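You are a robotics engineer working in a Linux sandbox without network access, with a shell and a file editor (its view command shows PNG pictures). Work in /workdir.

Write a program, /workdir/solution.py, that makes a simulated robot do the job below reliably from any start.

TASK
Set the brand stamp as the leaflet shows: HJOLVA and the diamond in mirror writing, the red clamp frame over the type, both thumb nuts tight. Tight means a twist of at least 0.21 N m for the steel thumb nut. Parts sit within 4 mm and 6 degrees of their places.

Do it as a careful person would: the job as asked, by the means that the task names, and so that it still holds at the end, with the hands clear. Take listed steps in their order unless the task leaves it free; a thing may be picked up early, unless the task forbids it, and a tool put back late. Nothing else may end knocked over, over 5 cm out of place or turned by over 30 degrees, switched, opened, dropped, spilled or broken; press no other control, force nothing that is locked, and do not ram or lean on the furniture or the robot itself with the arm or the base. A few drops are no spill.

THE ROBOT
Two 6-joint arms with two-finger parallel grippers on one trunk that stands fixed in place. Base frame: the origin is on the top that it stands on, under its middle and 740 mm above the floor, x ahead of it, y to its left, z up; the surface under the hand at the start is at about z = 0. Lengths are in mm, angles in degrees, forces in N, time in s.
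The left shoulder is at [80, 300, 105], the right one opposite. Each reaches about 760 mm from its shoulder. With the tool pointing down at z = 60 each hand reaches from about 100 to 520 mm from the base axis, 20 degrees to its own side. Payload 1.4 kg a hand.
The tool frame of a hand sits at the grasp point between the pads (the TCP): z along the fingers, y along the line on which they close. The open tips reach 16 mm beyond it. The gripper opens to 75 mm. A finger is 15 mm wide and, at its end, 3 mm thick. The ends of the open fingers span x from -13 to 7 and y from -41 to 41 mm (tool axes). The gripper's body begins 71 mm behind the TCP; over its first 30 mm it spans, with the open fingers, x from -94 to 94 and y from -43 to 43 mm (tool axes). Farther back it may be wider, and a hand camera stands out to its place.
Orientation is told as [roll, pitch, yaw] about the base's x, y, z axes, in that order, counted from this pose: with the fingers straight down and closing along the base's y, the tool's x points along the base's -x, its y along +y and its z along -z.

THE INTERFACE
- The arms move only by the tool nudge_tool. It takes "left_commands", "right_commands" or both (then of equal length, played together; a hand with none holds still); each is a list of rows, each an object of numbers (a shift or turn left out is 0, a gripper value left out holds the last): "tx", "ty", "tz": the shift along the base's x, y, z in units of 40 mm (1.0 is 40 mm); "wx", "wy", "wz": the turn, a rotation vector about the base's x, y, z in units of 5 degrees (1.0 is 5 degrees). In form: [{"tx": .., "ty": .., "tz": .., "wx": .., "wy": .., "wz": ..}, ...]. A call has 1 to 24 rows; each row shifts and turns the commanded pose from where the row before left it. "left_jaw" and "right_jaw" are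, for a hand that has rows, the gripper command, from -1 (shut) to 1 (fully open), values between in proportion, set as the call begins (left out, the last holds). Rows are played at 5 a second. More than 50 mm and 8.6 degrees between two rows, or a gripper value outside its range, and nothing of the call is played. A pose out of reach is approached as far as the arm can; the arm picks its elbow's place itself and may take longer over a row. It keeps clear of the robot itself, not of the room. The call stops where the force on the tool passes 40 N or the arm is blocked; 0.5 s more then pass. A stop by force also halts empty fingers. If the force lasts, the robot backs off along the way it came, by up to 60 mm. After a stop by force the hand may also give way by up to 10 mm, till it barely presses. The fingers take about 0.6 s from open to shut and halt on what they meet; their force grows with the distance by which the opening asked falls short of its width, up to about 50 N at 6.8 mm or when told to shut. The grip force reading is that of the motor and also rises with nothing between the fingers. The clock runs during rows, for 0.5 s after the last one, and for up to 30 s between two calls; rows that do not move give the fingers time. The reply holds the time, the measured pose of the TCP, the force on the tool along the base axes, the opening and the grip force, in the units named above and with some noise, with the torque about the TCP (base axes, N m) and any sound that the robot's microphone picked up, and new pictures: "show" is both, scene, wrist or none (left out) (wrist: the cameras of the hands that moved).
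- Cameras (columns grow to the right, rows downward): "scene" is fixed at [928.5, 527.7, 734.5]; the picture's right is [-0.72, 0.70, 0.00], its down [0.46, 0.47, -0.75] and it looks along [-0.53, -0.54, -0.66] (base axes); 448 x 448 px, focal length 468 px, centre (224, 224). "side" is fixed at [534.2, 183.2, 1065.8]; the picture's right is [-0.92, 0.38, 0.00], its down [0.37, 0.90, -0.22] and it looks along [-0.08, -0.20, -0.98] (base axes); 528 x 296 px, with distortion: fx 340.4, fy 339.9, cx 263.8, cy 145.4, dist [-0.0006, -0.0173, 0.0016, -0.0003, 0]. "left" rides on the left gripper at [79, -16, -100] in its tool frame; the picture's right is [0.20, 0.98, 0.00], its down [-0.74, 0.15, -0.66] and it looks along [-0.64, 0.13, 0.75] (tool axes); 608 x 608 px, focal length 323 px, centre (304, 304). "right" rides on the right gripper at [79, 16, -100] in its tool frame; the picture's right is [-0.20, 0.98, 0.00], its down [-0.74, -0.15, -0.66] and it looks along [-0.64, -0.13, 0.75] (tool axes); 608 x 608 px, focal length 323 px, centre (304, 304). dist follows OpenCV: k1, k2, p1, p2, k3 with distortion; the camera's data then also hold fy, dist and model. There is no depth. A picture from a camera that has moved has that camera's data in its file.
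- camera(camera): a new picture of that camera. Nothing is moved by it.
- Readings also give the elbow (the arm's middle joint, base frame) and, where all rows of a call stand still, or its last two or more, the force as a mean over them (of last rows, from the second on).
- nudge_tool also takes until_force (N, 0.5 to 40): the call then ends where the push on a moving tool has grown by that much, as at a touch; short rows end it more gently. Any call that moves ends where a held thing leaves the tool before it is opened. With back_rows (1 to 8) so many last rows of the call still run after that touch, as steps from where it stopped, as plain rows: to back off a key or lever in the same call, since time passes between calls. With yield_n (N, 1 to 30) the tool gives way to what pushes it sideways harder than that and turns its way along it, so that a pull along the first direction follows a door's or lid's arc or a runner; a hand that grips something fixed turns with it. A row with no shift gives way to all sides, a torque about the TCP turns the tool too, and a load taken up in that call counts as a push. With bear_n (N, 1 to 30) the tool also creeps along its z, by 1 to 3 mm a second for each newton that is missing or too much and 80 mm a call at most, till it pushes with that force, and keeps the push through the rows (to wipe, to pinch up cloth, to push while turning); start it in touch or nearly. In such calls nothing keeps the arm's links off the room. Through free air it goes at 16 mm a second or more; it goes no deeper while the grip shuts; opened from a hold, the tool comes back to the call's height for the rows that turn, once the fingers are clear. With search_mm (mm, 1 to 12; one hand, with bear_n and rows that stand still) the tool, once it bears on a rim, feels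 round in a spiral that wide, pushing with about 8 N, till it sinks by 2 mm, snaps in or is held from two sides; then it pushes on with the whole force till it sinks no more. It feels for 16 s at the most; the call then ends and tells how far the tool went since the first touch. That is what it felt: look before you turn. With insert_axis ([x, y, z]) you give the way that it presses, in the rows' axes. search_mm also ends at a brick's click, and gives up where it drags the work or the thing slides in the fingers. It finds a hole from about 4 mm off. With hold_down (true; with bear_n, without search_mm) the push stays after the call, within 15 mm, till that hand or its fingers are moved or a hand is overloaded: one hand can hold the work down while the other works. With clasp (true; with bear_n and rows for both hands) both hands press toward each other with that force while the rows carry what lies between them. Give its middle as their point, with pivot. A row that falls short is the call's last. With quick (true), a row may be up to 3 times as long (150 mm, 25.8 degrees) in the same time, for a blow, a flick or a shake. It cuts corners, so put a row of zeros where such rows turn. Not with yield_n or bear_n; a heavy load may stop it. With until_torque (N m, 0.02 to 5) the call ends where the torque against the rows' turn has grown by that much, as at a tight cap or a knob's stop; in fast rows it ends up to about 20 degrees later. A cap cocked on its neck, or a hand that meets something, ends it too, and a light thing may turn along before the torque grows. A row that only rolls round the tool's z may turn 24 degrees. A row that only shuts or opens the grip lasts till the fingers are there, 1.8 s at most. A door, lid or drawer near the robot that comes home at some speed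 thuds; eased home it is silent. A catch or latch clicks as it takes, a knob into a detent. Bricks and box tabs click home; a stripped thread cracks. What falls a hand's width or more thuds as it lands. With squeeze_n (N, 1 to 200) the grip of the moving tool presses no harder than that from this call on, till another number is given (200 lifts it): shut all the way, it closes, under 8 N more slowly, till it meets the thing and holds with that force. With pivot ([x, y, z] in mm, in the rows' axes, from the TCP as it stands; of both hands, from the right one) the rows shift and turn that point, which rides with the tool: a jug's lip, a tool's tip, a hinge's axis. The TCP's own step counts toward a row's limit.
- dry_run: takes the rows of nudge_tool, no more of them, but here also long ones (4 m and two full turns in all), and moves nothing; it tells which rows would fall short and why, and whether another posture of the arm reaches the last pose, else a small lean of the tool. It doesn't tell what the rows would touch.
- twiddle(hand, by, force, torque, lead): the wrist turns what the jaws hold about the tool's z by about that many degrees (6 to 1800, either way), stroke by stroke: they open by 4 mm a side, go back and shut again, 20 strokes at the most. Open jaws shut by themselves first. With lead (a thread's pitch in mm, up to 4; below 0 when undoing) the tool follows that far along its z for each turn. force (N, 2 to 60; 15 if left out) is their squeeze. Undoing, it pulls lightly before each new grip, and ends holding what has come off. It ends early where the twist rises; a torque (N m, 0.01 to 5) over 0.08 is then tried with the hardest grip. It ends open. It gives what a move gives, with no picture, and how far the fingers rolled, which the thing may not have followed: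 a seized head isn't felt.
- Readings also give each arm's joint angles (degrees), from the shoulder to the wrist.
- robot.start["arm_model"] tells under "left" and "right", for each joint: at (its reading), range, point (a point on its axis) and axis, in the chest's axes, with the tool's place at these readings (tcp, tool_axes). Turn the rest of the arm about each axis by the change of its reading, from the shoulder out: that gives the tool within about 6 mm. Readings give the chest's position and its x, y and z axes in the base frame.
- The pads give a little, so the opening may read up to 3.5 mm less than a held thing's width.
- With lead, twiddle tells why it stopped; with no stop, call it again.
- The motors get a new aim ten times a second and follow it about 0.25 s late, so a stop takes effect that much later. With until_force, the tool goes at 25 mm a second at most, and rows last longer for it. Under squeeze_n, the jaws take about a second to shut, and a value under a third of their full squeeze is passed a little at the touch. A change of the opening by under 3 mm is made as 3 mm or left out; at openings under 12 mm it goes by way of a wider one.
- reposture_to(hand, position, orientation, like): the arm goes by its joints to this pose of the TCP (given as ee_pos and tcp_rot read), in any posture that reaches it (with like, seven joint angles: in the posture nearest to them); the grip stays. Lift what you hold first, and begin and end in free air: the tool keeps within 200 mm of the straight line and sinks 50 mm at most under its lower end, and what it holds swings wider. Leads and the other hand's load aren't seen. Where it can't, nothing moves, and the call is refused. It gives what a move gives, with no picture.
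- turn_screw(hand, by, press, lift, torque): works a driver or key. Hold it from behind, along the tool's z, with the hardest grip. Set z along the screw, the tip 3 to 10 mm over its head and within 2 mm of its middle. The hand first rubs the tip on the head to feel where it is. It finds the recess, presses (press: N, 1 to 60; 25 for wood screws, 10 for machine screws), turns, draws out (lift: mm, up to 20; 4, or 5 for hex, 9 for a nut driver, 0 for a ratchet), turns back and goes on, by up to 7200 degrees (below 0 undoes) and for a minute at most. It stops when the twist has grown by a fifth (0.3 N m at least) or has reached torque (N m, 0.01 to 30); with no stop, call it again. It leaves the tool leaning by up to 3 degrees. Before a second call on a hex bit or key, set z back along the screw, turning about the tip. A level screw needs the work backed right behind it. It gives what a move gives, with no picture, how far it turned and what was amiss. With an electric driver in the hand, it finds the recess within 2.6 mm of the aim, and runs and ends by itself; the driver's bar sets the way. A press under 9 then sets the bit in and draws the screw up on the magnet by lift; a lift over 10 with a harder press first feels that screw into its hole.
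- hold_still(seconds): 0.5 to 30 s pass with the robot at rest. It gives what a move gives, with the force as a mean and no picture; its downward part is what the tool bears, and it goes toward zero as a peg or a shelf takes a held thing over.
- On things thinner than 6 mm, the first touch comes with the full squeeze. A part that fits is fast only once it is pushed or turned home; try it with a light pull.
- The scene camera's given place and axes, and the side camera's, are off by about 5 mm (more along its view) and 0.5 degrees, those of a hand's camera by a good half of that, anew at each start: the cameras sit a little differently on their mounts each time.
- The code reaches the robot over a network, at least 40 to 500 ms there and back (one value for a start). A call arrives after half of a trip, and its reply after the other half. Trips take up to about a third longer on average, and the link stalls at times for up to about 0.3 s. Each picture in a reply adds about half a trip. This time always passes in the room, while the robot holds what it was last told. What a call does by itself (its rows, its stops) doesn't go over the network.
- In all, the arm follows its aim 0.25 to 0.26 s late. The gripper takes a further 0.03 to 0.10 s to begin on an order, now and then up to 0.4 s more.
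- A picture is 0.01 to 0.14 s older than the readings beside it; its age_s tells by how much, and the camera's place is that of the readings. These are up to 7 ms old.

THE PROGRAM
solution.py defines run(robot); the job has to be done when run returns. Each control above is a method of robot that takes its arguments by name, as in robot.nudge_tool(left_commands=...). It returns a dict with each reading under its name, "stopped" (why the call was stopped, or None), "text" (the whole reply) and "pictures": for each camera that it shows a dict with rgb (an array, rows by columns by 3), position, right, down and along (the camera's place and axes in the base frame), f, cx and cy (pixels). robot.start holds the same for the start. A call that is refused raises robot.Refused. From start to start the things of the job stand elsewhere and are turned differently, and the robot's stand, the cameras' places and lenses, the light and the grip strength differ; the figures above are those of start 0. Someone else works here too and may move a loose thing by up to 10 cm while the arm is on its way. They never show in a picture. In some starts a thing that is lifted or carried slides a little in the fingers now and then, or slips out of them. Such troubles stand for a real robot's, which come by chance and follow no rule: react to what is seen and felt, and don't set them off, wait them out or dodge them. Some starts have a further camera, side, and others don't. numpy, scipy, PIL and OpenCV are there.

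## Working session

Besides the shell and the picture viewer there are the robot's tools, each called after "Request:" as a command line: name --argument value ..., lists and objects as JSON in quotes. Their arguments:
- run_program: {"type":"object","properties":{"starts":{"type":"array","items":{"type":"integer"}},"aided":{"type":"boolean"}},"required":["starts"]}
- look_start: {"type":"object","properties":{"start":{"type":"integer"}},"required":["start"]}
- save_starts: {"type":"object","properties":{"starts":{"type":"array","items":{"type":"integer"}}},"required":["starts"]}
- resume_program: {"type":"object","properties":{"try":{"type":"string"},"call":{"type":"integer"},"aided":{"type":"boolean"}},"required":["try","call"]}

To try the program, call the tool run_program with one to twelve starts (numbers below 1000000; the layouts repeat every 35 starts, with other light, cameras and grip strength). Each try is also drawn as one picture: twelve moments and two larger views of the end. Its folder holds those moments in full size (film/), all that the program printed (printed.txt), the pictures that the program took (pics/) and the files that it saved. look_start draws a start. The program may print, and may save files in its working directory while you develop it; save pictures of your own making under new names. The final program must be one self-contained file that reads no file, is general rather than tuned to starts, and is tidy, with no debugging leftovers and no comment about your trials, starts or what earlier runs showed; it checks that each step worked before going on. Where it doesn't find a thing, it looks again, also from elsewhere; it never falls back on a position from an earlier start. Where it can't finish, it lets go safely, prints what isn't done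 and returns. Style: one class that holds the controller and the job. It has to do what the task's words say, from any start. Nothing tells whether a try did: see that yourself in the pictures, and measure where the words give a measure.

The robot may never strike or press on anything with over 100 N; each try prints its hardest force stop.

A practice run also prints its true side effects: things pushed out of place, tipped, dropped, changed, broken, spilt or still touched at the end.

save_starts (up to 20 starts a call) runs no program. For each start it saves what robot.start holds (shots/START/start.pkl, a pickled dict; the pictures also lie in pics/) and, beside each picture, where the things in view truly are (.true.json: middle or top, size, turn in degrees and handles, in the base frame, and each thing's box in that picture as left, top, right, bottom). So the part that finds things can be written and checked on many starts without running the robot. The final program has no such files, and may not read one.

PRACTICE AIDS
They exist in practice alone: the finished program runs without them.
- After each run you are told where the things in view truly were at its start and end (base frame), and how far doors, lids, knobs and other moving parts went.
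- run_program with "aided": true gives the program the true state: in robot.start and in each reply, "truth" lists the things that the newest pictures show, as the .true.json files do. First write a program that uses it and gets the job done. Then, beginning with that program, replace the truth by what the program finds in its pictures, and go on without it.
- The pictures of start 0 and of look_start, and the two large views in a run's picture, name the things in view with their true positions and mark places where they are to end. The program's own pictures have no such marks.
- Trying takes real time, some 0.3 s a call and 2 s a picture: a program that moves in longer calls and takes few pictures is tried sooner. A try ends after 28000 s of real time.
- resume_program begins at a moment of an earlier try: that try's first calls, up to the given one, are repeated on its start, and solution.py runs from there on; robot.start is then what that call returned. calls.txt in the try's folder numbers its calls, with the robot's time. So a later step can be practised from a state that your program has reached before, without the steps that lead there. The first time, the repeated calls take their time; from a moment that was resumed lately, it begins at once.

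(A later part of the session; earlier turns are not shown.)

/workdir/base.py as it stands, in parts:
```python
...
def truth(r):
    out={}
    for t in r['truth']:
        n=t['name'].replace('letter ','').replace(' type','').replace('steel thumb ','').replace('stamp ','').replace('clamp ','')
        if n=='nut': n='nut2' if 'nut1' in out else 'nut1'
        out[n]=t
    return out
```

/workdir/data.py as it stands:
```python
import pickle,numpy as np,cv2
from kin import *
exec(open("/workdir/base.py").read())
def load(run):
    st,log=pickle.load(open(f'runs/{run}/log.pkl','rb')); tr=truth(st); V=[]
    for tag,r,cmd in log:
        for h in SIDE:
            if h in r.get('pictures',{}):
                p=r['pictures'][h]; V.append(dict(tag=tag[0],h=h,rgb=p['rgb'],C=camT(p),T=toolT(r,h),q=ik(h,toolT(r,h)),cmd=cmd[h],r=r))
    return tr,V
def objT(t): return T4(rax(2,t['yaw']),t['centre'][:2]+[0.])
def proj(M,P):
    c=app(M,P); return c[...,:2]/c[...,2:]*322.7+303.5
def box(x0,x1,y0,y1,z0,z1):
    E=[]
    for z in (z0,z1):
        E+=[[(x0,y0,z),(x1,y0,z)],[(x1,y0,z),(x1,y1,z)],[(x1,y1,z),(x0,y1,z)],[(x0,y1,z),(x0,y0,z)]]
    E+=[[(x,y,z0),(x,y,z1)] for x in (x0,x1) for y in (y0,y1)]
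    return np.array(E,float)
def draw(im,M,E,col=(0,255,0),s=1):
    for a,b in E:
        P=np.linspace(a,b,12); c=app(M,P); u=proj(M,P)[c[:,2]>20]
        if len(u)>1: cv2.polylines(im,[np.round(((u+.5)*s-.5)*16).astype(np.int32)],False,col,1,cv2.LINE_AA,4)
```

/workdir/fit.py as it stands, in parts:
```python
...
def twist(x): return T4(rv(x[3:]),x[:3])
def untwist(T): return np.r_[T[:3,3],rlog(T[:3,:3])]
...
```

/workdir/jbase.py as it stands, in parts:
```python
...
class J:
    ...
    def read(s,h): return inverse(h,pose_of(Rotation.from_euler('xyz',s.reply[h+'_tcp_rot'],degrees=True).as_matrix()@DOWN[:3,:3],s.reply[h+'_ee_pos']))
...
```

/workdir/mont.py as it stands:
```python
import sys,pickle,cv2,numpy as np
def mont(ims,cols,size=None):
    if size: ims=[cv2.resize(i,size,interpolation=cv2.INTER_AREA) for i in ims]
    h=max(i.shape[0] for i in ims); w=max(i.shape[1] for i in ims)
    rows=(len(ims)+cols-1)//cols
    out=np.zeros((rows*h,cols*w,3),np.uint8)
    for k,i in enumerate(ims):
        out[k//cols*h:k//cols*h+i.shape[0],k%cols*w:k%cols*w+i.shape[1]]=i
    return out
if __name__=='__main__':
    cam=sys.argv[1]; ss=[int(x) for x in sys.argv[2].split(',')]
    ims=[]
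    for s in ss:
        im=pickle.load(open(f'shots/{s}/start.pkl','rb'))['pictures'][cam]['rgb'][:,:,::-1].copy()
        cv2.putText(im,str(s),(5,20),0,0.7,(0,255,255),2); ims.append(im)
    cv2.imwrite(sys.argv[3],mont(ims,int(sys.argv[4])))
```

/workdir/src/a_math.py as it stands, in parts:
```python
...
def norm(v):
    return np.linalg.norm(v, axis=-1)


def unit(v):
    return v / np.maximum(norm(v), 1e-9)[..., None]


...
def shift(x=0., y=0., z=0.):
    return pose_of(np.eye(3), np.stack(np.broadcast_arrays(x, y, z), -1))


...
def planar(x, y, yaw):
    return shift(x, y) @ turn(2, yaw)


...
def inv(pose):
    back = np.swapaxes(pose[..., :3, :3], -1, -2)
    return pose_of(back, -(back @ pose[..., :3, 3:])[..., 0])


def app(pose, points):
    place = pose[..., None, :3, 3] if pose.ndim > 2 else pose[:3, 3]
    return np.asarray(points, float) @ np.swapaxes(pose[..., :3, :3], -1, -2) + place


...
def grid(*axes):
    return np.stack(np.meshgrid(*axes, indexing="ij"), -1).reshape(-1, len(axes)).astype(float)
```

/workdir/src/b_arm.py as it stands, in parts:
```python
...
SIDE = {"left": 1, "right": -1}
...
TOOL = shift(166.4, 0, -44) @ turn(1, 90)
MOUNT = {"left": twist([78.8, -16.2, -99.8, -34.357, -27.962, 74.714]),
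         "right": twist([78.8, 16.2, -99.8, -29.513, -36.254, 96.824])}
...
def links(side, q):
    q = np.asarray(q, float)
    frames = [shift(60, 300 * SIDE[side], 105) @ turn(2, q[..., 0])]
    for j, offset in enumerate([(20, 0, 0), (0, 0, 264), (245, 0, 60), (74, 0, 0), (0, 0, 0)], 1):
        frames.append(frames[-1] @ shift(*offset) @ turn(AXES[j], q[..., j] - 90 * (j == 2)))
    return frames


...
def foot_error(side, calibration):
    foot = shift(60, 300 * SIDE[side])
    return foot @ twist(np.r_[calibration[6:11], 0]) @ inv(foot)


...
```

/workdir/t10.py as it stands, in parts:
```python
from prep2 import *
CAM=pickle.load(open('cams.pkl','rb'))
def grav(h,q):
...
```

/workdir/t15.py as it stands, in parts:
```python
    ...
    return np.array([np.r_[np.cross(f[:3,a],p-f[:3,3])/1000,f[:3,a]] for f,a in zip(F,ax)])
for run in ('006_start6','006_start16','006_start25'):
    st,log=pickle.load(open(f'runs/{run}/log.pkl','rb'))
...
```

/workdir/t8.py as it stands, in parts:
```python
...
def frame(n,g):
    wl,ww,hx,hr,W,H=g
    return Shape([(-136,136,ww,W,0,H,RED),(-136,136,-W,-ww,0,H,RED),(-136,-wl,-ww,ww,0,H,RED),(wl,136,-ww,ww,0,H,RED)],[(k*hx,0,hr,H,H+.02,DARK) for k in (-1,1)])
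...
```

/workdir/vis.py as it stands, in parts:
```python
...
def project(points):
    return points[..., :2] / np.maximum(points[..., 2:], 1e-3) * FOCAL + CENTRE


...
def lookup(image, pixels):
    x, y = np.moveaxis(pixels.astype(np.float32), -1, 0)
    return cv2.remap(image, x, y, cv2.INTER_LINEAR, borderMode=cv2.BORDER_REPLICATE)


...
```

View /workdir/v/a.png

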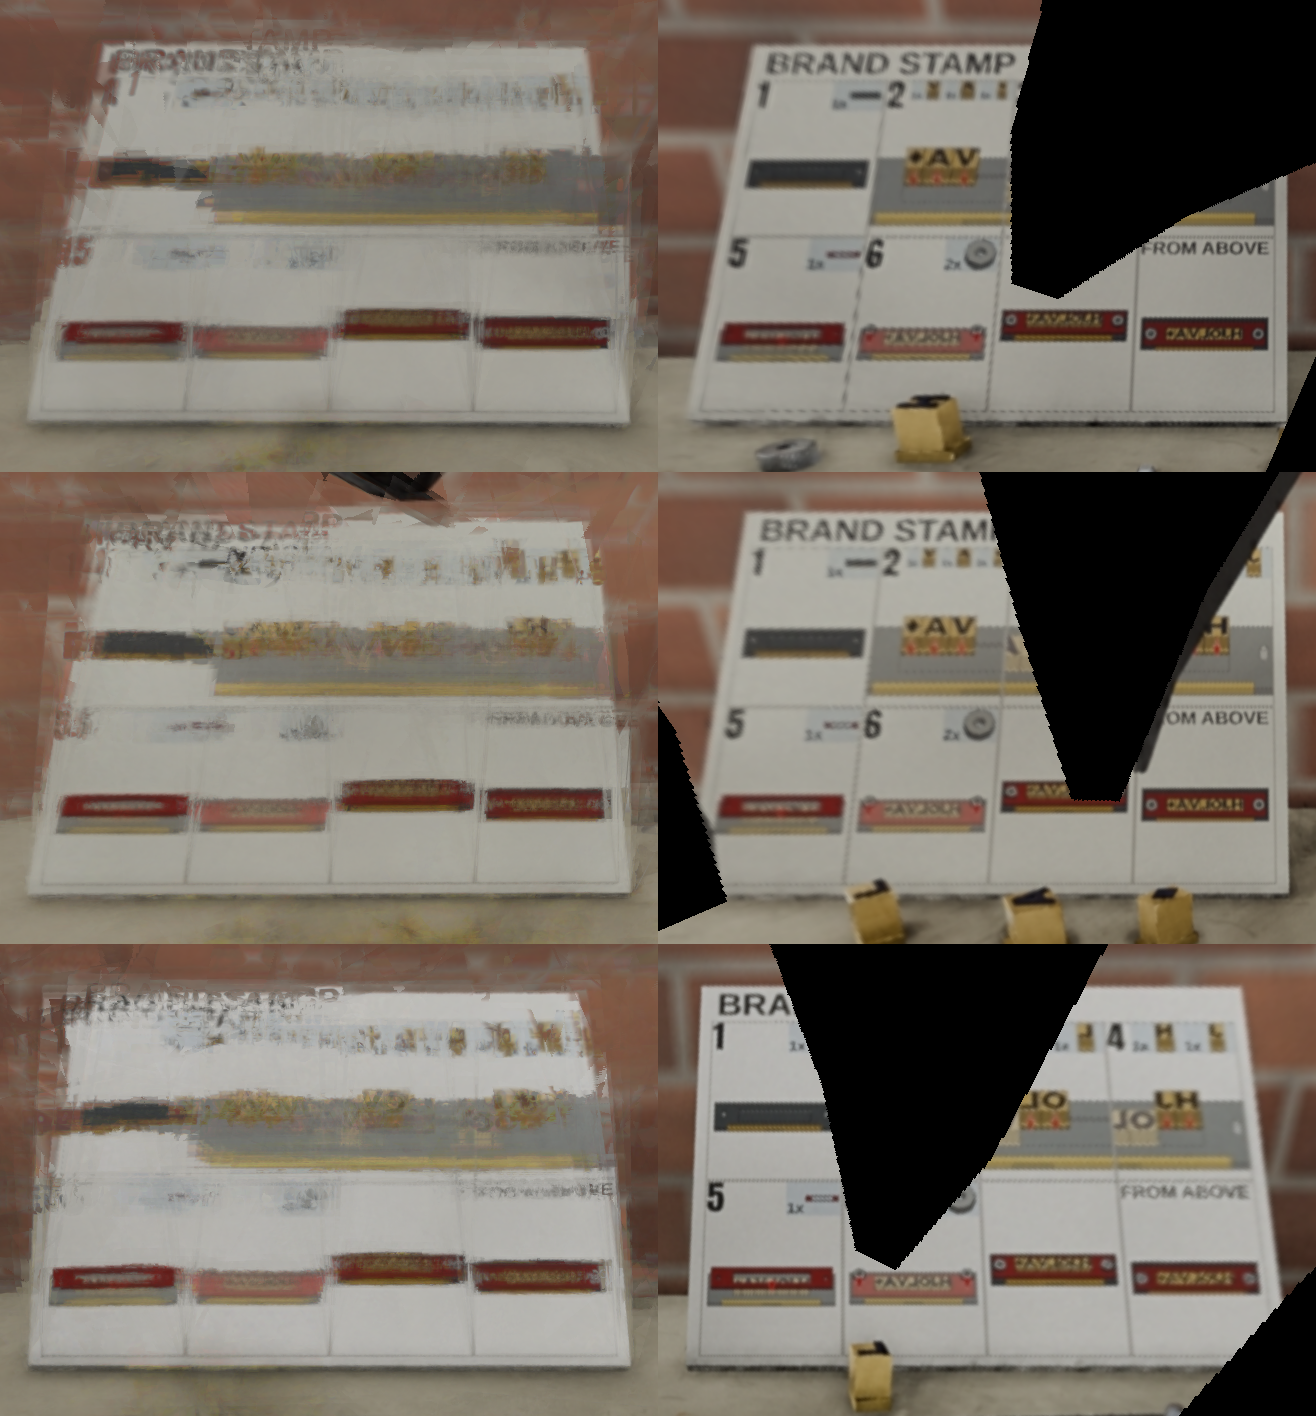

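```bash
cd /workdir; cat > t16.py <<'E'
from prep2 import *
ALL=pickle.load(open('all.pkl','rb'));CAM=pickle.load(open('cams.pkl','rb'))
def rect(ang,y0,res=.7,runs=ALL):
    g=np.stack(np.meshgrid(np.arange(-230,230,res),np.arange(320,-20,-res)),-1);sl=np.array([0,np.sin(np.radians(ang)),np.cos(np.radians(ang))]);out=[]
    for run in runs:
        tr,V=ALL[run];L=objT(tr['leaflet']);acc=[]
        P=app(L,(np.c_[g.reshape(-1,2)[:,0],np.full(g[...,0].size,y0),np.zeros(g[...,0].size)]+g.reshape(-1,2)[:,1:]*sl))
        for v,c in zip(V,CAM[run]):
            s=app(inv(c['C2']),P);u=project(s);ok=(s[:,2]>10)&(np.abs(u-303.5)<300).all(1);ok[ok]=v['free'][u[ok,1].astype(int),u[ok,0].astype(int)]
            if ok.mean()<.15 or c['n']<2: continue
            im=lookup(v['img'].astype(np.float32),u.reshape(g.shape));im[~ok.reshape(g.shape[:2])]=np.nan;acc.append(im)
        out.append(np.array(acc))
    return out
if 0:
  for y0 in (-99,-96,-93):
    print(y0,[round(float(np.mean([np.nanmean(np.abs(a-np.nanmedian(a,0))[:,10:105,10:-10]) for a in rect(ang,y0,3)])),2) for ang in (24,26,28,30,32)])
import sys
ang=float(sys.argv[1])
im=np.nanmedian(np.concatenate(rect(ang,-96.5,.35,['006_start25'])),0);im=np.nan_to_num(im*1.3).clip(0,255).astype(np.uint8)[:,:,::-1].copy()
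for x in range(-220,230,20): im[::8,int((x+230)/.35)]=(255,0,0);cv2.putText(im,str(x),(int((x+230)/.35)-15,15),0,.45,(255,255,0),1)
for y in range(0,320,20): im[int((320-y)/.35),::8]=(255,0,0);cv2.putText(im,str(y),(0,int((320-y)/.35)),0,.45,(255,255,0),1)
cv2.imwrite('v/a.png',im)
E
rm -f v/a.png; sed 's/^if 0:/if 1:/' t16.py > t16b.py; python3 t16b.py 28 2>&1 | grep -v -i warn
```

```text
-99 [15.29, 13.8, 11.85, 9.59, 11.06]
-96 [14.25, 12.63, 10.68, 10.16, 11.99]
-93 [13.21, 11.71, 10.62, 11.53, 12.95]
```

View /workdir/v/a.png

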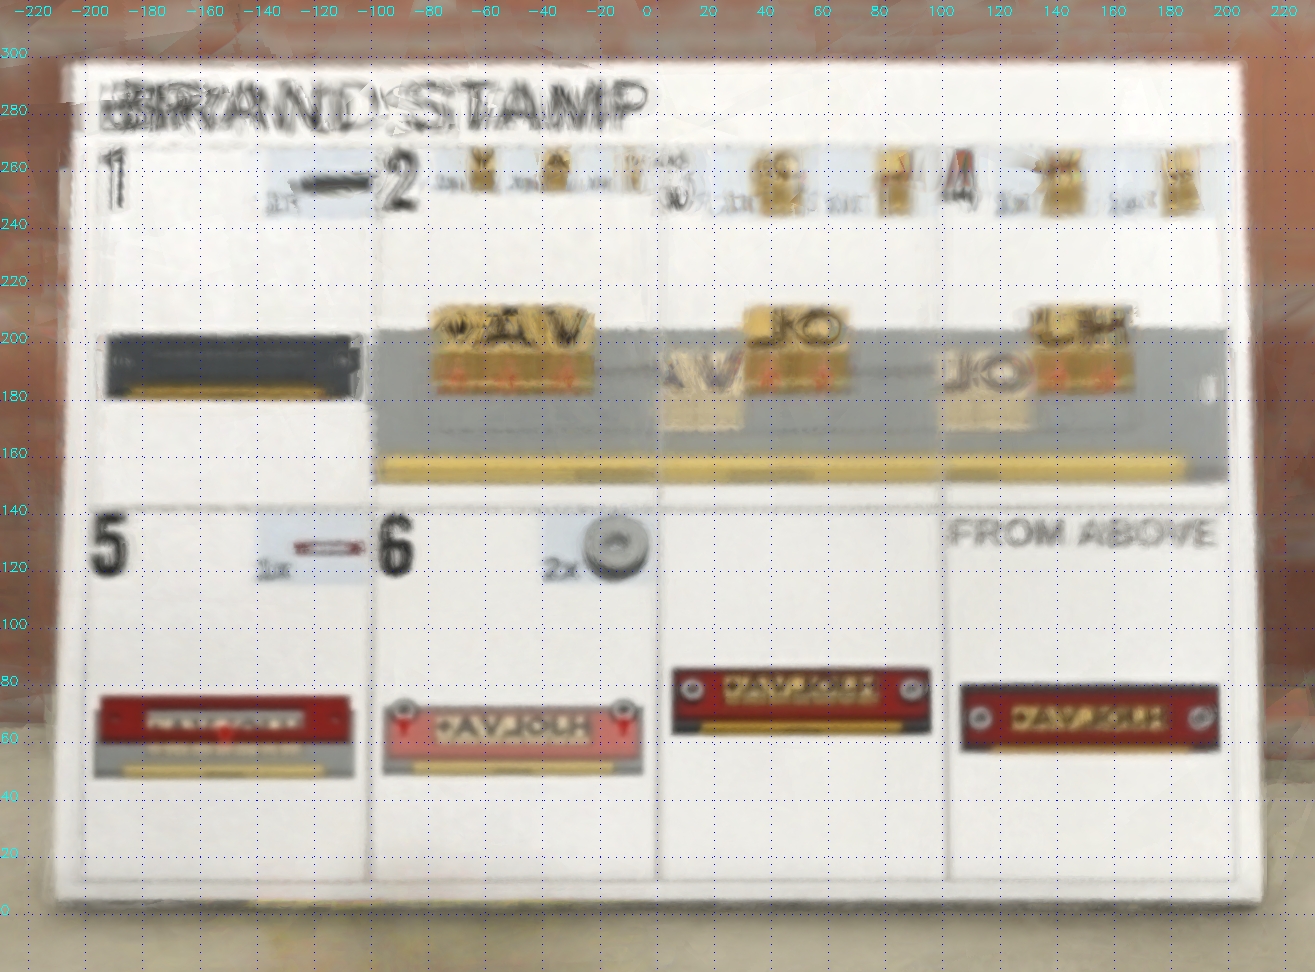

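```bash
cd /workdir/src; cat > c_shapes.py <<'E'
# ---------------------------------------------------------------- the parts
TABLE, DARK, YELLOW, BRASS, RED, STEEL, INK = range(7)
COLOUR = np.array([[140, 140, 140], [42, 46, 58], [191, 161, 45], [160, 135, 75],
                   [130, 12, 10], [100, 105, 125], [23, 22, 45]], float)
WIDTH = {"diamond": 18, "A": 29, "V": 26, "L": 22, "O": 28, "J": 20, "H": 25}      # in the leaflet's order
EITHER_WAY_ROUND = "diamond", "O", "H", "frame"
NUTS = "nut 1", "nut 2"
FOOT, FACE, GLYPH_TOP = 17, 34.5, 36                     # a type: half its foot's length, and its heights
POCKET_END, POCKET_SIDE, FLOOR, RIM = 85.3, 17.3, 10, 18
STUD, STUD_TOP, THREAD_START, NUT_HOME, PITCH = 120, 39, 34.5, 27, 1.25

Shape = namedtuple("Shape", "boxes cylinders ink lines middle half")


def arc(x, y, a, b, start, end, count):
    return [(x + a * np.cos(t), y + b * np.sin(t)) for t in np.radians(np.linspace(start, end, count))]


def mirrored(half):
    return half + [(-x, y) for x, y in half[::-1] if x]


def shape_of(boxes=(), cylinders=(), glyph=()):
    """A part made of boxes (x0, x1, y0, y1, z0, z1, material), upright cylinders and a raised glyph."""
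    lines, ink = [], None
    for x0, x1, y0, y1, z0, z1, _ in boxes:
        lines += [[(x0, y, z), (x1, y, z)] for y in (y0, y1) for z in (z0, z1)]
        lines += [[(x, y0, z), (x, y1, z)] for x in (x0, x1) for z in (z0, z1)]
        lines += [[(x, y, z0), (x, y, z1)] for x in (x0, x1) for y in (y0, y1)]
    for x, y, r, z0, z1, _ in cylinders:
        ring = arc(x, y, r, r, 0, 360, 17 if r < 8 else 41)
        lines += [[(*a, z), (*b, z)] for a, b in zip(ring, ring[1:]) for z in ([z1] if z1 - z0 < 1 else [z0, z1])]
    if glyph:
        lines += [[(*a, z), (*b, z)] for loop in glyph for a, b in zip(loop, loop[1:] + loop[:1]) for z in (FACE, GLYPH_TOP)]
        ink = np.zeros((641, 641), np.uint8)
        cv2.fillPoly(ink, [np.round(np.array(loop) * 320 + 5120).astype(np.int32) for loop in glyph], 1, shift=4)
    lines = np.array(lines, float)
    low, high = lines.min((0, 1)), lines.max((0, 1))
    return Shape(np.array(boxes, float), np.array(cylinders, float), ink, lines, (low + high) / 2, (high - low) / 2)


GLYPH = {
    "diamond": [mirrored([(0, 9.7), (7.1, 0), (0, -9.7)])],
    "A": [mirrored([(3.4, 10.7), (12.8, -10.7), (6.6, -10.7), (4.9, -7)]), mirrored([(0, 4.4), (3.1, -2.8)])],
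    "V": [mirrored([(0, -3.9), (5.3, 10.65), (11.2, 10.65), (3.2, -10.65)])],
    "L": [[(3.2, 10.6), (9.1, 10.6), (9.1, -10.6), (-9.1, -10.6), (-9.1, -6.2), (3.2, -6.2)]],
    "O": [arc(0, 0, 12.25, 10.7, 0, 342, 20), arc(0, 0, 6.1, 6.5, 0, 336, 15)],
    "J": [[(-2.1, 10.55), (-8.3, 10.55)] + arc(-.15, -4.35, 8.15, 6.45, 180, 360, 9) + arc(.1, -4.35, 2.15, 1.9, 360, 180, 5)],
    "H": [mirrored([(4.9, 2.35), (4.9, 10.7), (10.75, 10.7), (10.75, -10.7), (4.9, -10.7), (4.9, -2.35)])],
}
SHAPE = {name: shape_of([(-w / 2, w / 2, -FOOT, FOOT, 0, 7.8, BRASS), (-w / 2, w / 2, -13, 13, 7.8, FACE, BRASS)],
                        glyph=GLYPH[name]) for name, w in WIDTH.items()}
SHAPE["chase"] = shape_of(
    [(-142, 142, POCKET_SIDE, 37.5, 0, RIM, DARK), (-142, 142, -37.5, -POCKET_SIDE, 0, RIM, DARK),
     (-142, -POCKET_END, -POCKET_SIDE, POCKET_SIDE, 0, RIM, DARK), (POCKET_END, 142, -POCKET_SIDE, POCKET_SIDE, 0, RIM, DARK),
     (-POCKET_END, POCKET_END, -POCKET_SIDE, POCKET_SIDE, 0, FLOOR, DARK), (-110.3, 110.3, -38.5, -30.6, 4.8, 18.3, YELLOW)],
    [(x, 0, 3.9, RIM, STUD_TOP - .4, STEEL) for x in (-STUD, STUD)])
SHAPE["frame"] = shape_of(
    [(-136, 136, 13.6, 27, 0, 9, RED), (-136, 136, -27, -13.6, 0, 9, RED),
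     (-136, -86, -13.6, 13.6, 0, 9, RED), (86, 136, -13.6, 13.6, 0, 9, RED)],
    [(x, 0, 4.6, 9, 9.02, DARK) for x in (-STUD, STUD)])
SHAPE.update(dict.fromkeys(NUTS, shape_of(cylinders=[(0, 0, 14, 0, 12, STEEL), (0, 0, 4.4, 12, 12.02, INK)])))


def hit(shape, eye, rays):
    """Depth, material and face where each ray first meets a shape."""
    rays = np.where(np.abs(rays) < 1e-9, 1e-9, rays)
    hits = []
    for box in shape.boxes:
        a, b = (box[0:6:2] - eye) / rays, (box[1:6:2] - eye) / rays
        enter = np.minimum(a, b)
        hits.append((enter.max(1), enter.max(1) < np.maximum(a, b).min(1), box[6], enter.argmax(1)))
    for x, y, r, z0, z1, material in shape.cylinders:
        off = eye[:2] - [x, y]
        a, b = (rays[:, :2] ** 2).sum(1), rays[:, :2] @ off
        root = np.sqrt(np.maximum(b * b - a * (off @ off - r * r), 0))
        caps = (np.array([[z0], [z1]]) - eye[2]) / rays[:, 2]
        t = np.maximum((-b - root) / a, caps.min(0))
        hits.append((t, t < np.minimum((root - b) / a, caps.max(0)), material, np.where(t > caps.min(0), 3, 2)))
    for z in () if shape.ink is None else (FACE + .01, GLYPH_TOP):
        t = (z - eye[2]) / rays[:, 2]
        x, y = np.clip(np.round((eye[:2] + t[:, None] * rays[:, :2]) * 20 + 320), 0, 640).astype(int).T
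        hits.append((t, shape.ink[y, x] > 0, INK, np.full(len(rays), 2)))
    depth = np.array([np.where(met & (t > 0), t, np.inf) for t, met, _, _ in hits])
    first, every = depth.argmin(0), np.arange(len(rays))
    return depth[first, every], np.array([h[2] for h in hits], int)[first], np.array([h[3] for h in hits])[first, every]


def edge_points(shape, eye, step):
    """Points and directions along all edges, spaced by the angle `step` as seen from `eye`."""
    lines = [shape.lines]
    for x, y, r, z0, z1, _ in shape.cylinders:
        toward = np.arctan2(eye[1] - y, eye[0] - x)
        spread = np.arccos(r / max(r, np.hypot(eye[1] - y, eye[0] - x)))
        lines += [[[(x + r * np.cos(a), y + r * np.sin(a), z) for z in (z0, z1)]]
                  for a in (toward - spread, toward + spread) if z1 - z0 >= 1]
    lines = np.concatenate(lines)
    along = lines[:, 1] - lines[:, 0]
    count = np.clip(norm(along) / (step * norm(lines.mean(1) - eye)), 1, 70).astype(int)
    i = np.repeat(np.arange(len(lines)), count)
    t = (np.arange(len(i)) - (np.cumsum(count) - count)[i] + .5) / count[i]
    return lines[i, 0] + t[:, None] * along[i], unit(along)[i]


# ---------------------------------------------------------------- fitting a part's edges to a wrist picture
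FOCAL, CENTRE, SIZE = 322.7, 303.5, 608
View = namedtuple("View", "side joints image free")
Fit = namedtuple("Fit", "pose info quality count")


def contrast_table():
    """For each pair of materials, the colour direction in which their common edge shows."""
    step = COLOUR[None] - COLOUR[:, None]
    for m in (YELLOW, BRASS, RED, STEEL):
        step[TABLE, m] -= step[TABLE, m].mean()
        step[m, TABLE] = -step[TABLE, m]
    step = unit(step)
    step[[TABLE, STEEL], [STEEL, TABLE]] *= 2.5
    return step


CONTRAST = contrast_table()


def project(points):
    return points[..., :2] / np.maximum(points[..., 2:], 1e-3) * FOCAL + CENTRE


def rays_of(pixels):
    return np.concatenate([(pixels - CENTRE) / FOCAL, np.ones_like(pixels[..., :1], float)], -1)


def lookup(image, pixels):
    """The picture's values at a table of pixel positions; zero outside it."""
    return cv2.remap(image, np.clip(pixels, -9, 2 * SIZE).astype(np.float32), None, cv2.INTER_LINEAR)


def inside(mask, pixels):
    x, y = np.moveaxis(np.clip(np.round(pixels), 0, SIZE - 1).astype(int), -1, 0)
    return mask[y, x] & (np.abs(pixels - CENTRE) < CENTRE - 4).all(-1)


def cast(scene, pixels):
    """What each pixel would show of a scene of (shape, pose in the camera) pairs."""
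    rays = rays_of(pixels)
    depth, material, face = np.full(len(rays), 1e5), np.full(len(rays), TABLE), np.full(len(rays), -1)
    for shape, pose in scene:
        near = np.nonzero(norm(np.cross(rays, app(pose, shape.middle))) < norm(shape.half) * norm(rays))[0]
        if len(near):
            back = inv(pose)
            t, m, f = hit(shape, back[:3, 3], rays[near] @ back[:3, :3].T)
            first = t < depth[near]
            depth[near[first]], material[near[first]], face[near[first]] = t[first], m[first], f[first]
    return depth, material, face


def visible_edges(view, shape, pose, others):
    """Edge points in view: their places on the part, normals in the picture and materials on both sides."""
    points, along = edge_points(shape, inv(pose)[:3, 3], 4 / FOCAL)
    seen = app(pose, points)
    pixels = project(seen)
    tangent = project(app(pose, points + .1 * along)) - pixels
    ok = (seen[:, 2] > 25) & inside(view.free, pixels) & (norm(tangent) * seen[:, 2] > .02 * FOCAL)
    points, seen, pixels, normal = points[ok], seen[ok], pixels[ok], unit(tangent[ok])[:, ::-1] * [-1, 1]
    probes = np.vstack([pixels + k * normal for k in (-2.5, -.3, .3, 2.5)])
    z, m, f = (a.reshape(4, -1) for a in cast([(shape, pose), *others], probes))
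    ok = (np.abs(np.minimum(z[1], z[2]) - seen[:, 2]) < 1.5) & (m[0] == m[1]) & (m[2] == m[3])
    ok &= (m[1] != m[2]) | ((f[0] == f[1]) & (f[2] == f[3]) & ((f[1] != f[2]) | (np.abs(z[1] - z[2]) > 3)))
    return points[ok], normal[ok], m[1][ok], m[2][ok]


def edge_profiles(image, pixels, normal, a, b, reach):
    """How strongly the expected edge shows at each offset across it."""
    offsets = np.arange(-reach - 1, reach + 1.01, .5)
    line = np.clip(pixels[:, None] + offsets[:, None] * normal[:, None], 1.5, SIZE - 2.5)
    colours = sum(lookup(image, line + k * normal[:, None, ::-1] * [1, -1]) for k in (-1.3, 0, 1.3)) / 3
    slope = colours[:, 4:] - colours[:, :-4]
    signed = np.maximum((slope * CONTRAST[a, b][:, None]).sum(-1), 0)
    return offsets[2:-2], np.where((a == b)[:, None], norm(slope), signed)


def nearest_peaks(offsets, profile, expected, width):
    peak = np.zeros_like(profile)
    peak[:, 1:-1] = profile[:, 1:-1] * ((profile[:, 1:-1] >= profile[:, :-2]) & (profile[:, 1:-1] > profile[:, 2:]))
    j = np.clip((peak * np.exp(-.5 * ((offsets - expected[:, None]) / width) ** 2)).argmax(1), 1, len(offsets) - 2)
    i = np.arange(len(j))
    left, top, right = profile[i, j - 1], profile[i, j], profile[i, j + 1]
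    return offsets[j] + np.clip(.25 * (left - right) / np.minimum(left - 2 * top + right, -1e-6), -.5, .5), peak[i, j]


def fit_edges(view, shape, pose, spread, others=(), reaches=(8, 4, 2.5)):
    """Moves a part's pose in the camera, by about `spread` at most, until its edges lie on the picture's."""
    start, prior = pose, np.diag(1 / np.square(spread, dtype=float))
    for reach in reaches:
        points, normal, a, b = visible_edges(view, shape, pose, others)
        if (a != b).sum() < 10:
            return None
        trust = np.where(a == b, .2, 1) * np.where((points[:, 2] < .1) & (a + b == DARK + TABLE), .1, 1)
        first = project(app(pose, points))
        offsets, profile = edge_profiles(view.image, first, normal, a, b, reach + 1)
        for k in (1, .7, .5, .35):
            seen = app(pose, points)
            now = ((project(seen) - first) * normal).sum(1)
            found, strength = nearest_peaks(offsets, profile, now, reach * k)
            miss = found - now
            weights = trust * strength ** 2 / (strength ** 2 + 200) / (1 + (miss / (.35 * reach * k + .4)) ** 2)
            slope = np.c_[normal, -(normal * seen[:, :2]).sum(1) / seen[:, 2]] * (FOCAL / seen[:, 2:]) @ pose[:3, :3]
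            jacobian = np.c_[slope, np.radians(np.cross(points, slope))]
            info = (jacobian.T * weights) @ jacobian
            pull = jacobian.T @ (weights * miss) - prior @ untwist(inv(start) @ pose)
            pose = pose @ twist(np.linalg.solve(info + prior, pull))
    good = ((np.abs(miss) < 1.3) & (strength > 9))[trust == 1]
    return Fit(pose, info, good.sum() / max(len(good), 1), len(good))


def fit_weight(fit, shape):
    """The matrix that turns a fit's error, as a twist of the part, into standard deviations."""
    eye = inv(fit.pose)[:3, 3] - shape.middle
    pixel = norm(eye) / FOCAL
    spread = .5 * np.linalg.inv(fit.info / (1 + fit.count / 60) + 1e-4 * np.eye(6))
    spread[:3, :3] += np.outer(eye, eye) * (.15 * pixel / min(norm(shape.half), 60)) ** 2
    spread += np.diag(np.square([.25 + .3 * pixel] * 3 + [.12] * 3))
    return np.linalg.cholesky(np.linalg.inv(spread)).T


E
cat > e_room.py <<'E'
# ---------------------------------------------------------------- keeping clear of things
POLE, POLE_RADIUS, POLE_FOOT = np.array([-10, 0]), 32, (56, 70)          # the trunk's mast and its foot
LEAFLET_HALF, LEAFLET_FRONT, LEAFLET_TOP, LEAFLET_LEAN = 211, 99, 265, 30

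# Balls (x, y, z, radius) that fill the hand and the arm's links.
FINGER = np.array([(x, r, z, r) for z, r, xs in [
    (13.5, 2.5, (-4, 4.5)), (5, 3, (-12, -4, 4)), (-5, 4, (-21, -9, 3)), (-18, 6, (-33, -15, 2)),
    (-34, 9, (-48, -24, 0)), (-55, 14, (-80, -55, -28, -4))] for x in xs])
PALM = np.array([(x, y, -78, 18) for x in (-80, -44, -8) for y in (-29, 0, 29)] + [(-44, 0, z, 35) for z in (-108, -140, -172)]
                + [(15, -4, -118, 15), (48, -10, -118, 15), (87, -17, -110, 26)], float)
LINK_BALLS = {0: np.array([(0, 0, -40, 55.)]), 1: np.array([(0, 0, z, 48.) for z in (60, 130, 200)]),
              2: np.array([(0, 0, 0, 52.), (45, 0, 55, 42), (110, 0, 60, 42), (180, 0, 60, 42)]),
              3: np.array([(0, 0, 0, 45.), (30, 0, 45, 42), (74, 0, 58, 46)])}

Room = namedtuple("Room", "boxes leaflet balls floor")


def placed(pose, balls):
    points = app(pose, balls[:, :3])
    return np.concatenate([points, np.broadcast_to(balls[:, 3:], points.shape[:-1] + (1,))], -1)


def hand_balls(side, opening):
    finger = FINGER + [0, opening / 2, 0, 0]
    return np.vstack([finger, finger * [1, -1, 1, 1], PALM * [1, SIDE[side], 1, 1]])


def part_balls(name):
    """Balls that fill a part, in its own frame."""
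    middle, half = SHAPE[name].middle, SHAPE[name].half
    radius = min(half.min(), 8)
    counts = np.ceil((half - radius) / 9).astype(int) + 1
    points = grid(*[np.linspace(m - h + radius, m + h - radius, n) for m, h, n in zip(middle, half, counts)])
    return np.c_[points, np.full(len(points), radius)]


def arm_balls(side, q, calibration, hand):
    foot = foot_error(side, calibration)
    frames = [foot @ f for f in links(side, q + calibration[:6])]
    return np.concatenate([placed(frames[k], balls) for k, balls in LINK_BALLS.items()] + [placed(frames[-1] @ TOOL, hand)], -2)


def solids(name, pose):
    """The boxes (world to box, half sizes) that a part fills."""
    if name == "chase":
        boxes = [(0, 0, RIM / 2, 142, 38, RIM / 2)] + [(x, 0, STUD_TOP / 2, 4, 4, STUD_TOP / 2) for x in (-STUD, STUD)]
    elif name in WIDTH:
        boxes = [(0, 0, 4, WIDTH[name] / 2, FOOT, 4), (0, 0, 17.5, WIDTH[name] / 2, 13, 17.5)]
    else:
        boxes = [(*SHAPE[name].middle, *SHAPE[name].half)]
    return [(inv(pose @ shift(*box[:3])), np.array(box[3:])) for box in boxes]


def box_distance(points, half):
    over = np.abs(points) - half
    return norm(np.maximum(over, 0)) + np.minimum(over.max(-1), 0)


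def leaflet_distance(leaflet, points):
    x, y, z = np.moveaxis(app(inv(leaflet), points), -1, 0)
    lean = np.radians(LEAFLET_LEAN)
    face = z * np.sin(lean) - (y + LEAFLET_FRONT) * np.cos(lean)
    past = np.maximum(np.maximum(face, z - LEAFLET_TOP), y - LEAFLET_FRONT)
    beside = np.abs(x) - LEAFLET_HALF
    return np.where((past > 0) & (beside > 0), np.hypot(past, beside), np.maximum(past, beside))


def clearance(balls, room):
    """The least gap between each set of balls and the room, up to 40 mm."""
    points, radius = balls[..., :3], balls[..., 3]
    mast = norm(points[..., :2] - POLE)
    gap = np.minimum(mast - POLE_RADIUS, np.maximum(mast - POLE_FOOT[0], points[..., 2] - POLE_FOOT[1])) - 10
    gap = np.minimum(gap, points[..., 2] - room.floor)
    if room.leaflet is not None:
        gap = np.minimum(gap, leaflet_distance(room.leaflet, points) - 12)
    low = points[..., 2] - radius < 90
    for back, half in room.boxes:
        gap[low] = np.minimum(gap[low], box_distance(app(back, points[low]), half))
    if room.balls is not None:
        square = (points ** 2).sum(-1)[..., None] - 2 * points @ room.balls[:, :3].T + (room.balls[:, :3] ** 2).sum(1)
        gap = np.minimum(gap, (np.sqrt(np.maximum(square, 0)) - room.balls[:, 3]).min(-1) - 25)
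    return np.minimum((gap - radius).min(-1), 40)


E
cd ..; cat > lib.py <<'E'
import glob,pickle,json,sys
for _f in sorted(glob.glob('/workdir/src/[a-e]_*.py')): exec(compile(open(_f).read(),_f,'exec'))
from mont import mont
np.set_printoptions(precision=2,suppress=True,linewidth=190)
def tname(t): 
    n=t['name'].replace('letter ','').replace(' type','').replace('steel thumb ','').replace('stamp ','').replace('clamp ','')
    return n.upper() if len(n)==1 else n
def truths(lst):
    out={}
    for t in lst:
        n=tname(t)
        if n=='nut': n='nut 2' if 'nut 1' in out else 'nut 1'
        out[n]=planar(*t['centre'][:2],t['yaw'])@shift(0,.5*(n=='chase'),0)
    return out
E
cat fit.py | grep -n -A12 "def handmask"; python3 - <<'E'
exec(open('/workdir/lib.py').read())
ims=[]
for f,h,w in (('runs/008_start6/pics/029_left.png','left',25.6),('runs/008_start6/pics/040_left.png','left',37.6),('runs/009_start6/pics/116_left.png','left',75),('shots/6/pics/000_right.png','right',75)):
    im=cv2.imread(f);im=(255*(im/255)**.6).astype(np.uint8);M=inv(MOUNT[h]@twist([-2.49,-2.6,4.5,.04,.08,.13] if h=='left' else [-.16,-1.69,2.48,.05,-.1,-.07]))
    for s in (1,-1):
        P=np.array([(7,0,16),(-6,0,16),(7,3,16),(-6,3,16),(7,9,-12),(-30,9,-12),(8,25,-58),(8,1,-58),(-56,1,-36),(-94,1,-56),(-94,25,-58),(8,16,-36)],float)+[0,w/2,0];P[:,1]*=s
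        u=project(app(M,P));cv2.polylines(im,[cv2.convexHull(u.astype(np.int32))],True,(0,255,0))
        for p in u: cv2.circle(im,tuple(p.astype(int)),2,(0,0,255),-1)
    u=project(app(M,grid([-94,8],[-43,43],[-62,-85])));cv2.polylines(im,[cv2.convexHull(u.astype(np.int32))],True,(0,255,255));ims.append(im)
cv2.imwrite('v/a.png',mont(ims,2))
E
```

```text
110:def handmask(h):
111-    m=np.ones((608,608),np.uint8)
112-    poly=np.array([[215,228],[238,240],[225,330],[195,485],[300,490],[315,455],[362,455],[368,330],[388,262],[412,262],[465,330],[540,400],[600,500],[600,608],[40,608],[0,430],[0,395],[120,315]])
113-    if h=='right': poly=np.c_[607-poly[:,0],poly[:,1]]
114-    cv2.fillPoly(m,[poly],0);return m>0
115-def show(rgb,Es,sc=2):
116-    im=cv2.resize(rgb[:,:,::-1],None,fx=sc,fy=sc,interpolation=cv2.INTER_CUBIC)
117-    for E in Es:
118-        for u,w in zip(proj(app(E['M'],E['P'])),E['w']):
119-            cv2.circle(im,tuple(np.round(((u+.5)*sc-.5)*16).astype(int)),14,(0,255,0) if w>.2 else (255,0,255),-1,cv2.LINE_AA,4)
120-    return im
121-def chase(g):
122-    H,pl,pw,pd,yl,yi,sx,sr,W=g
```

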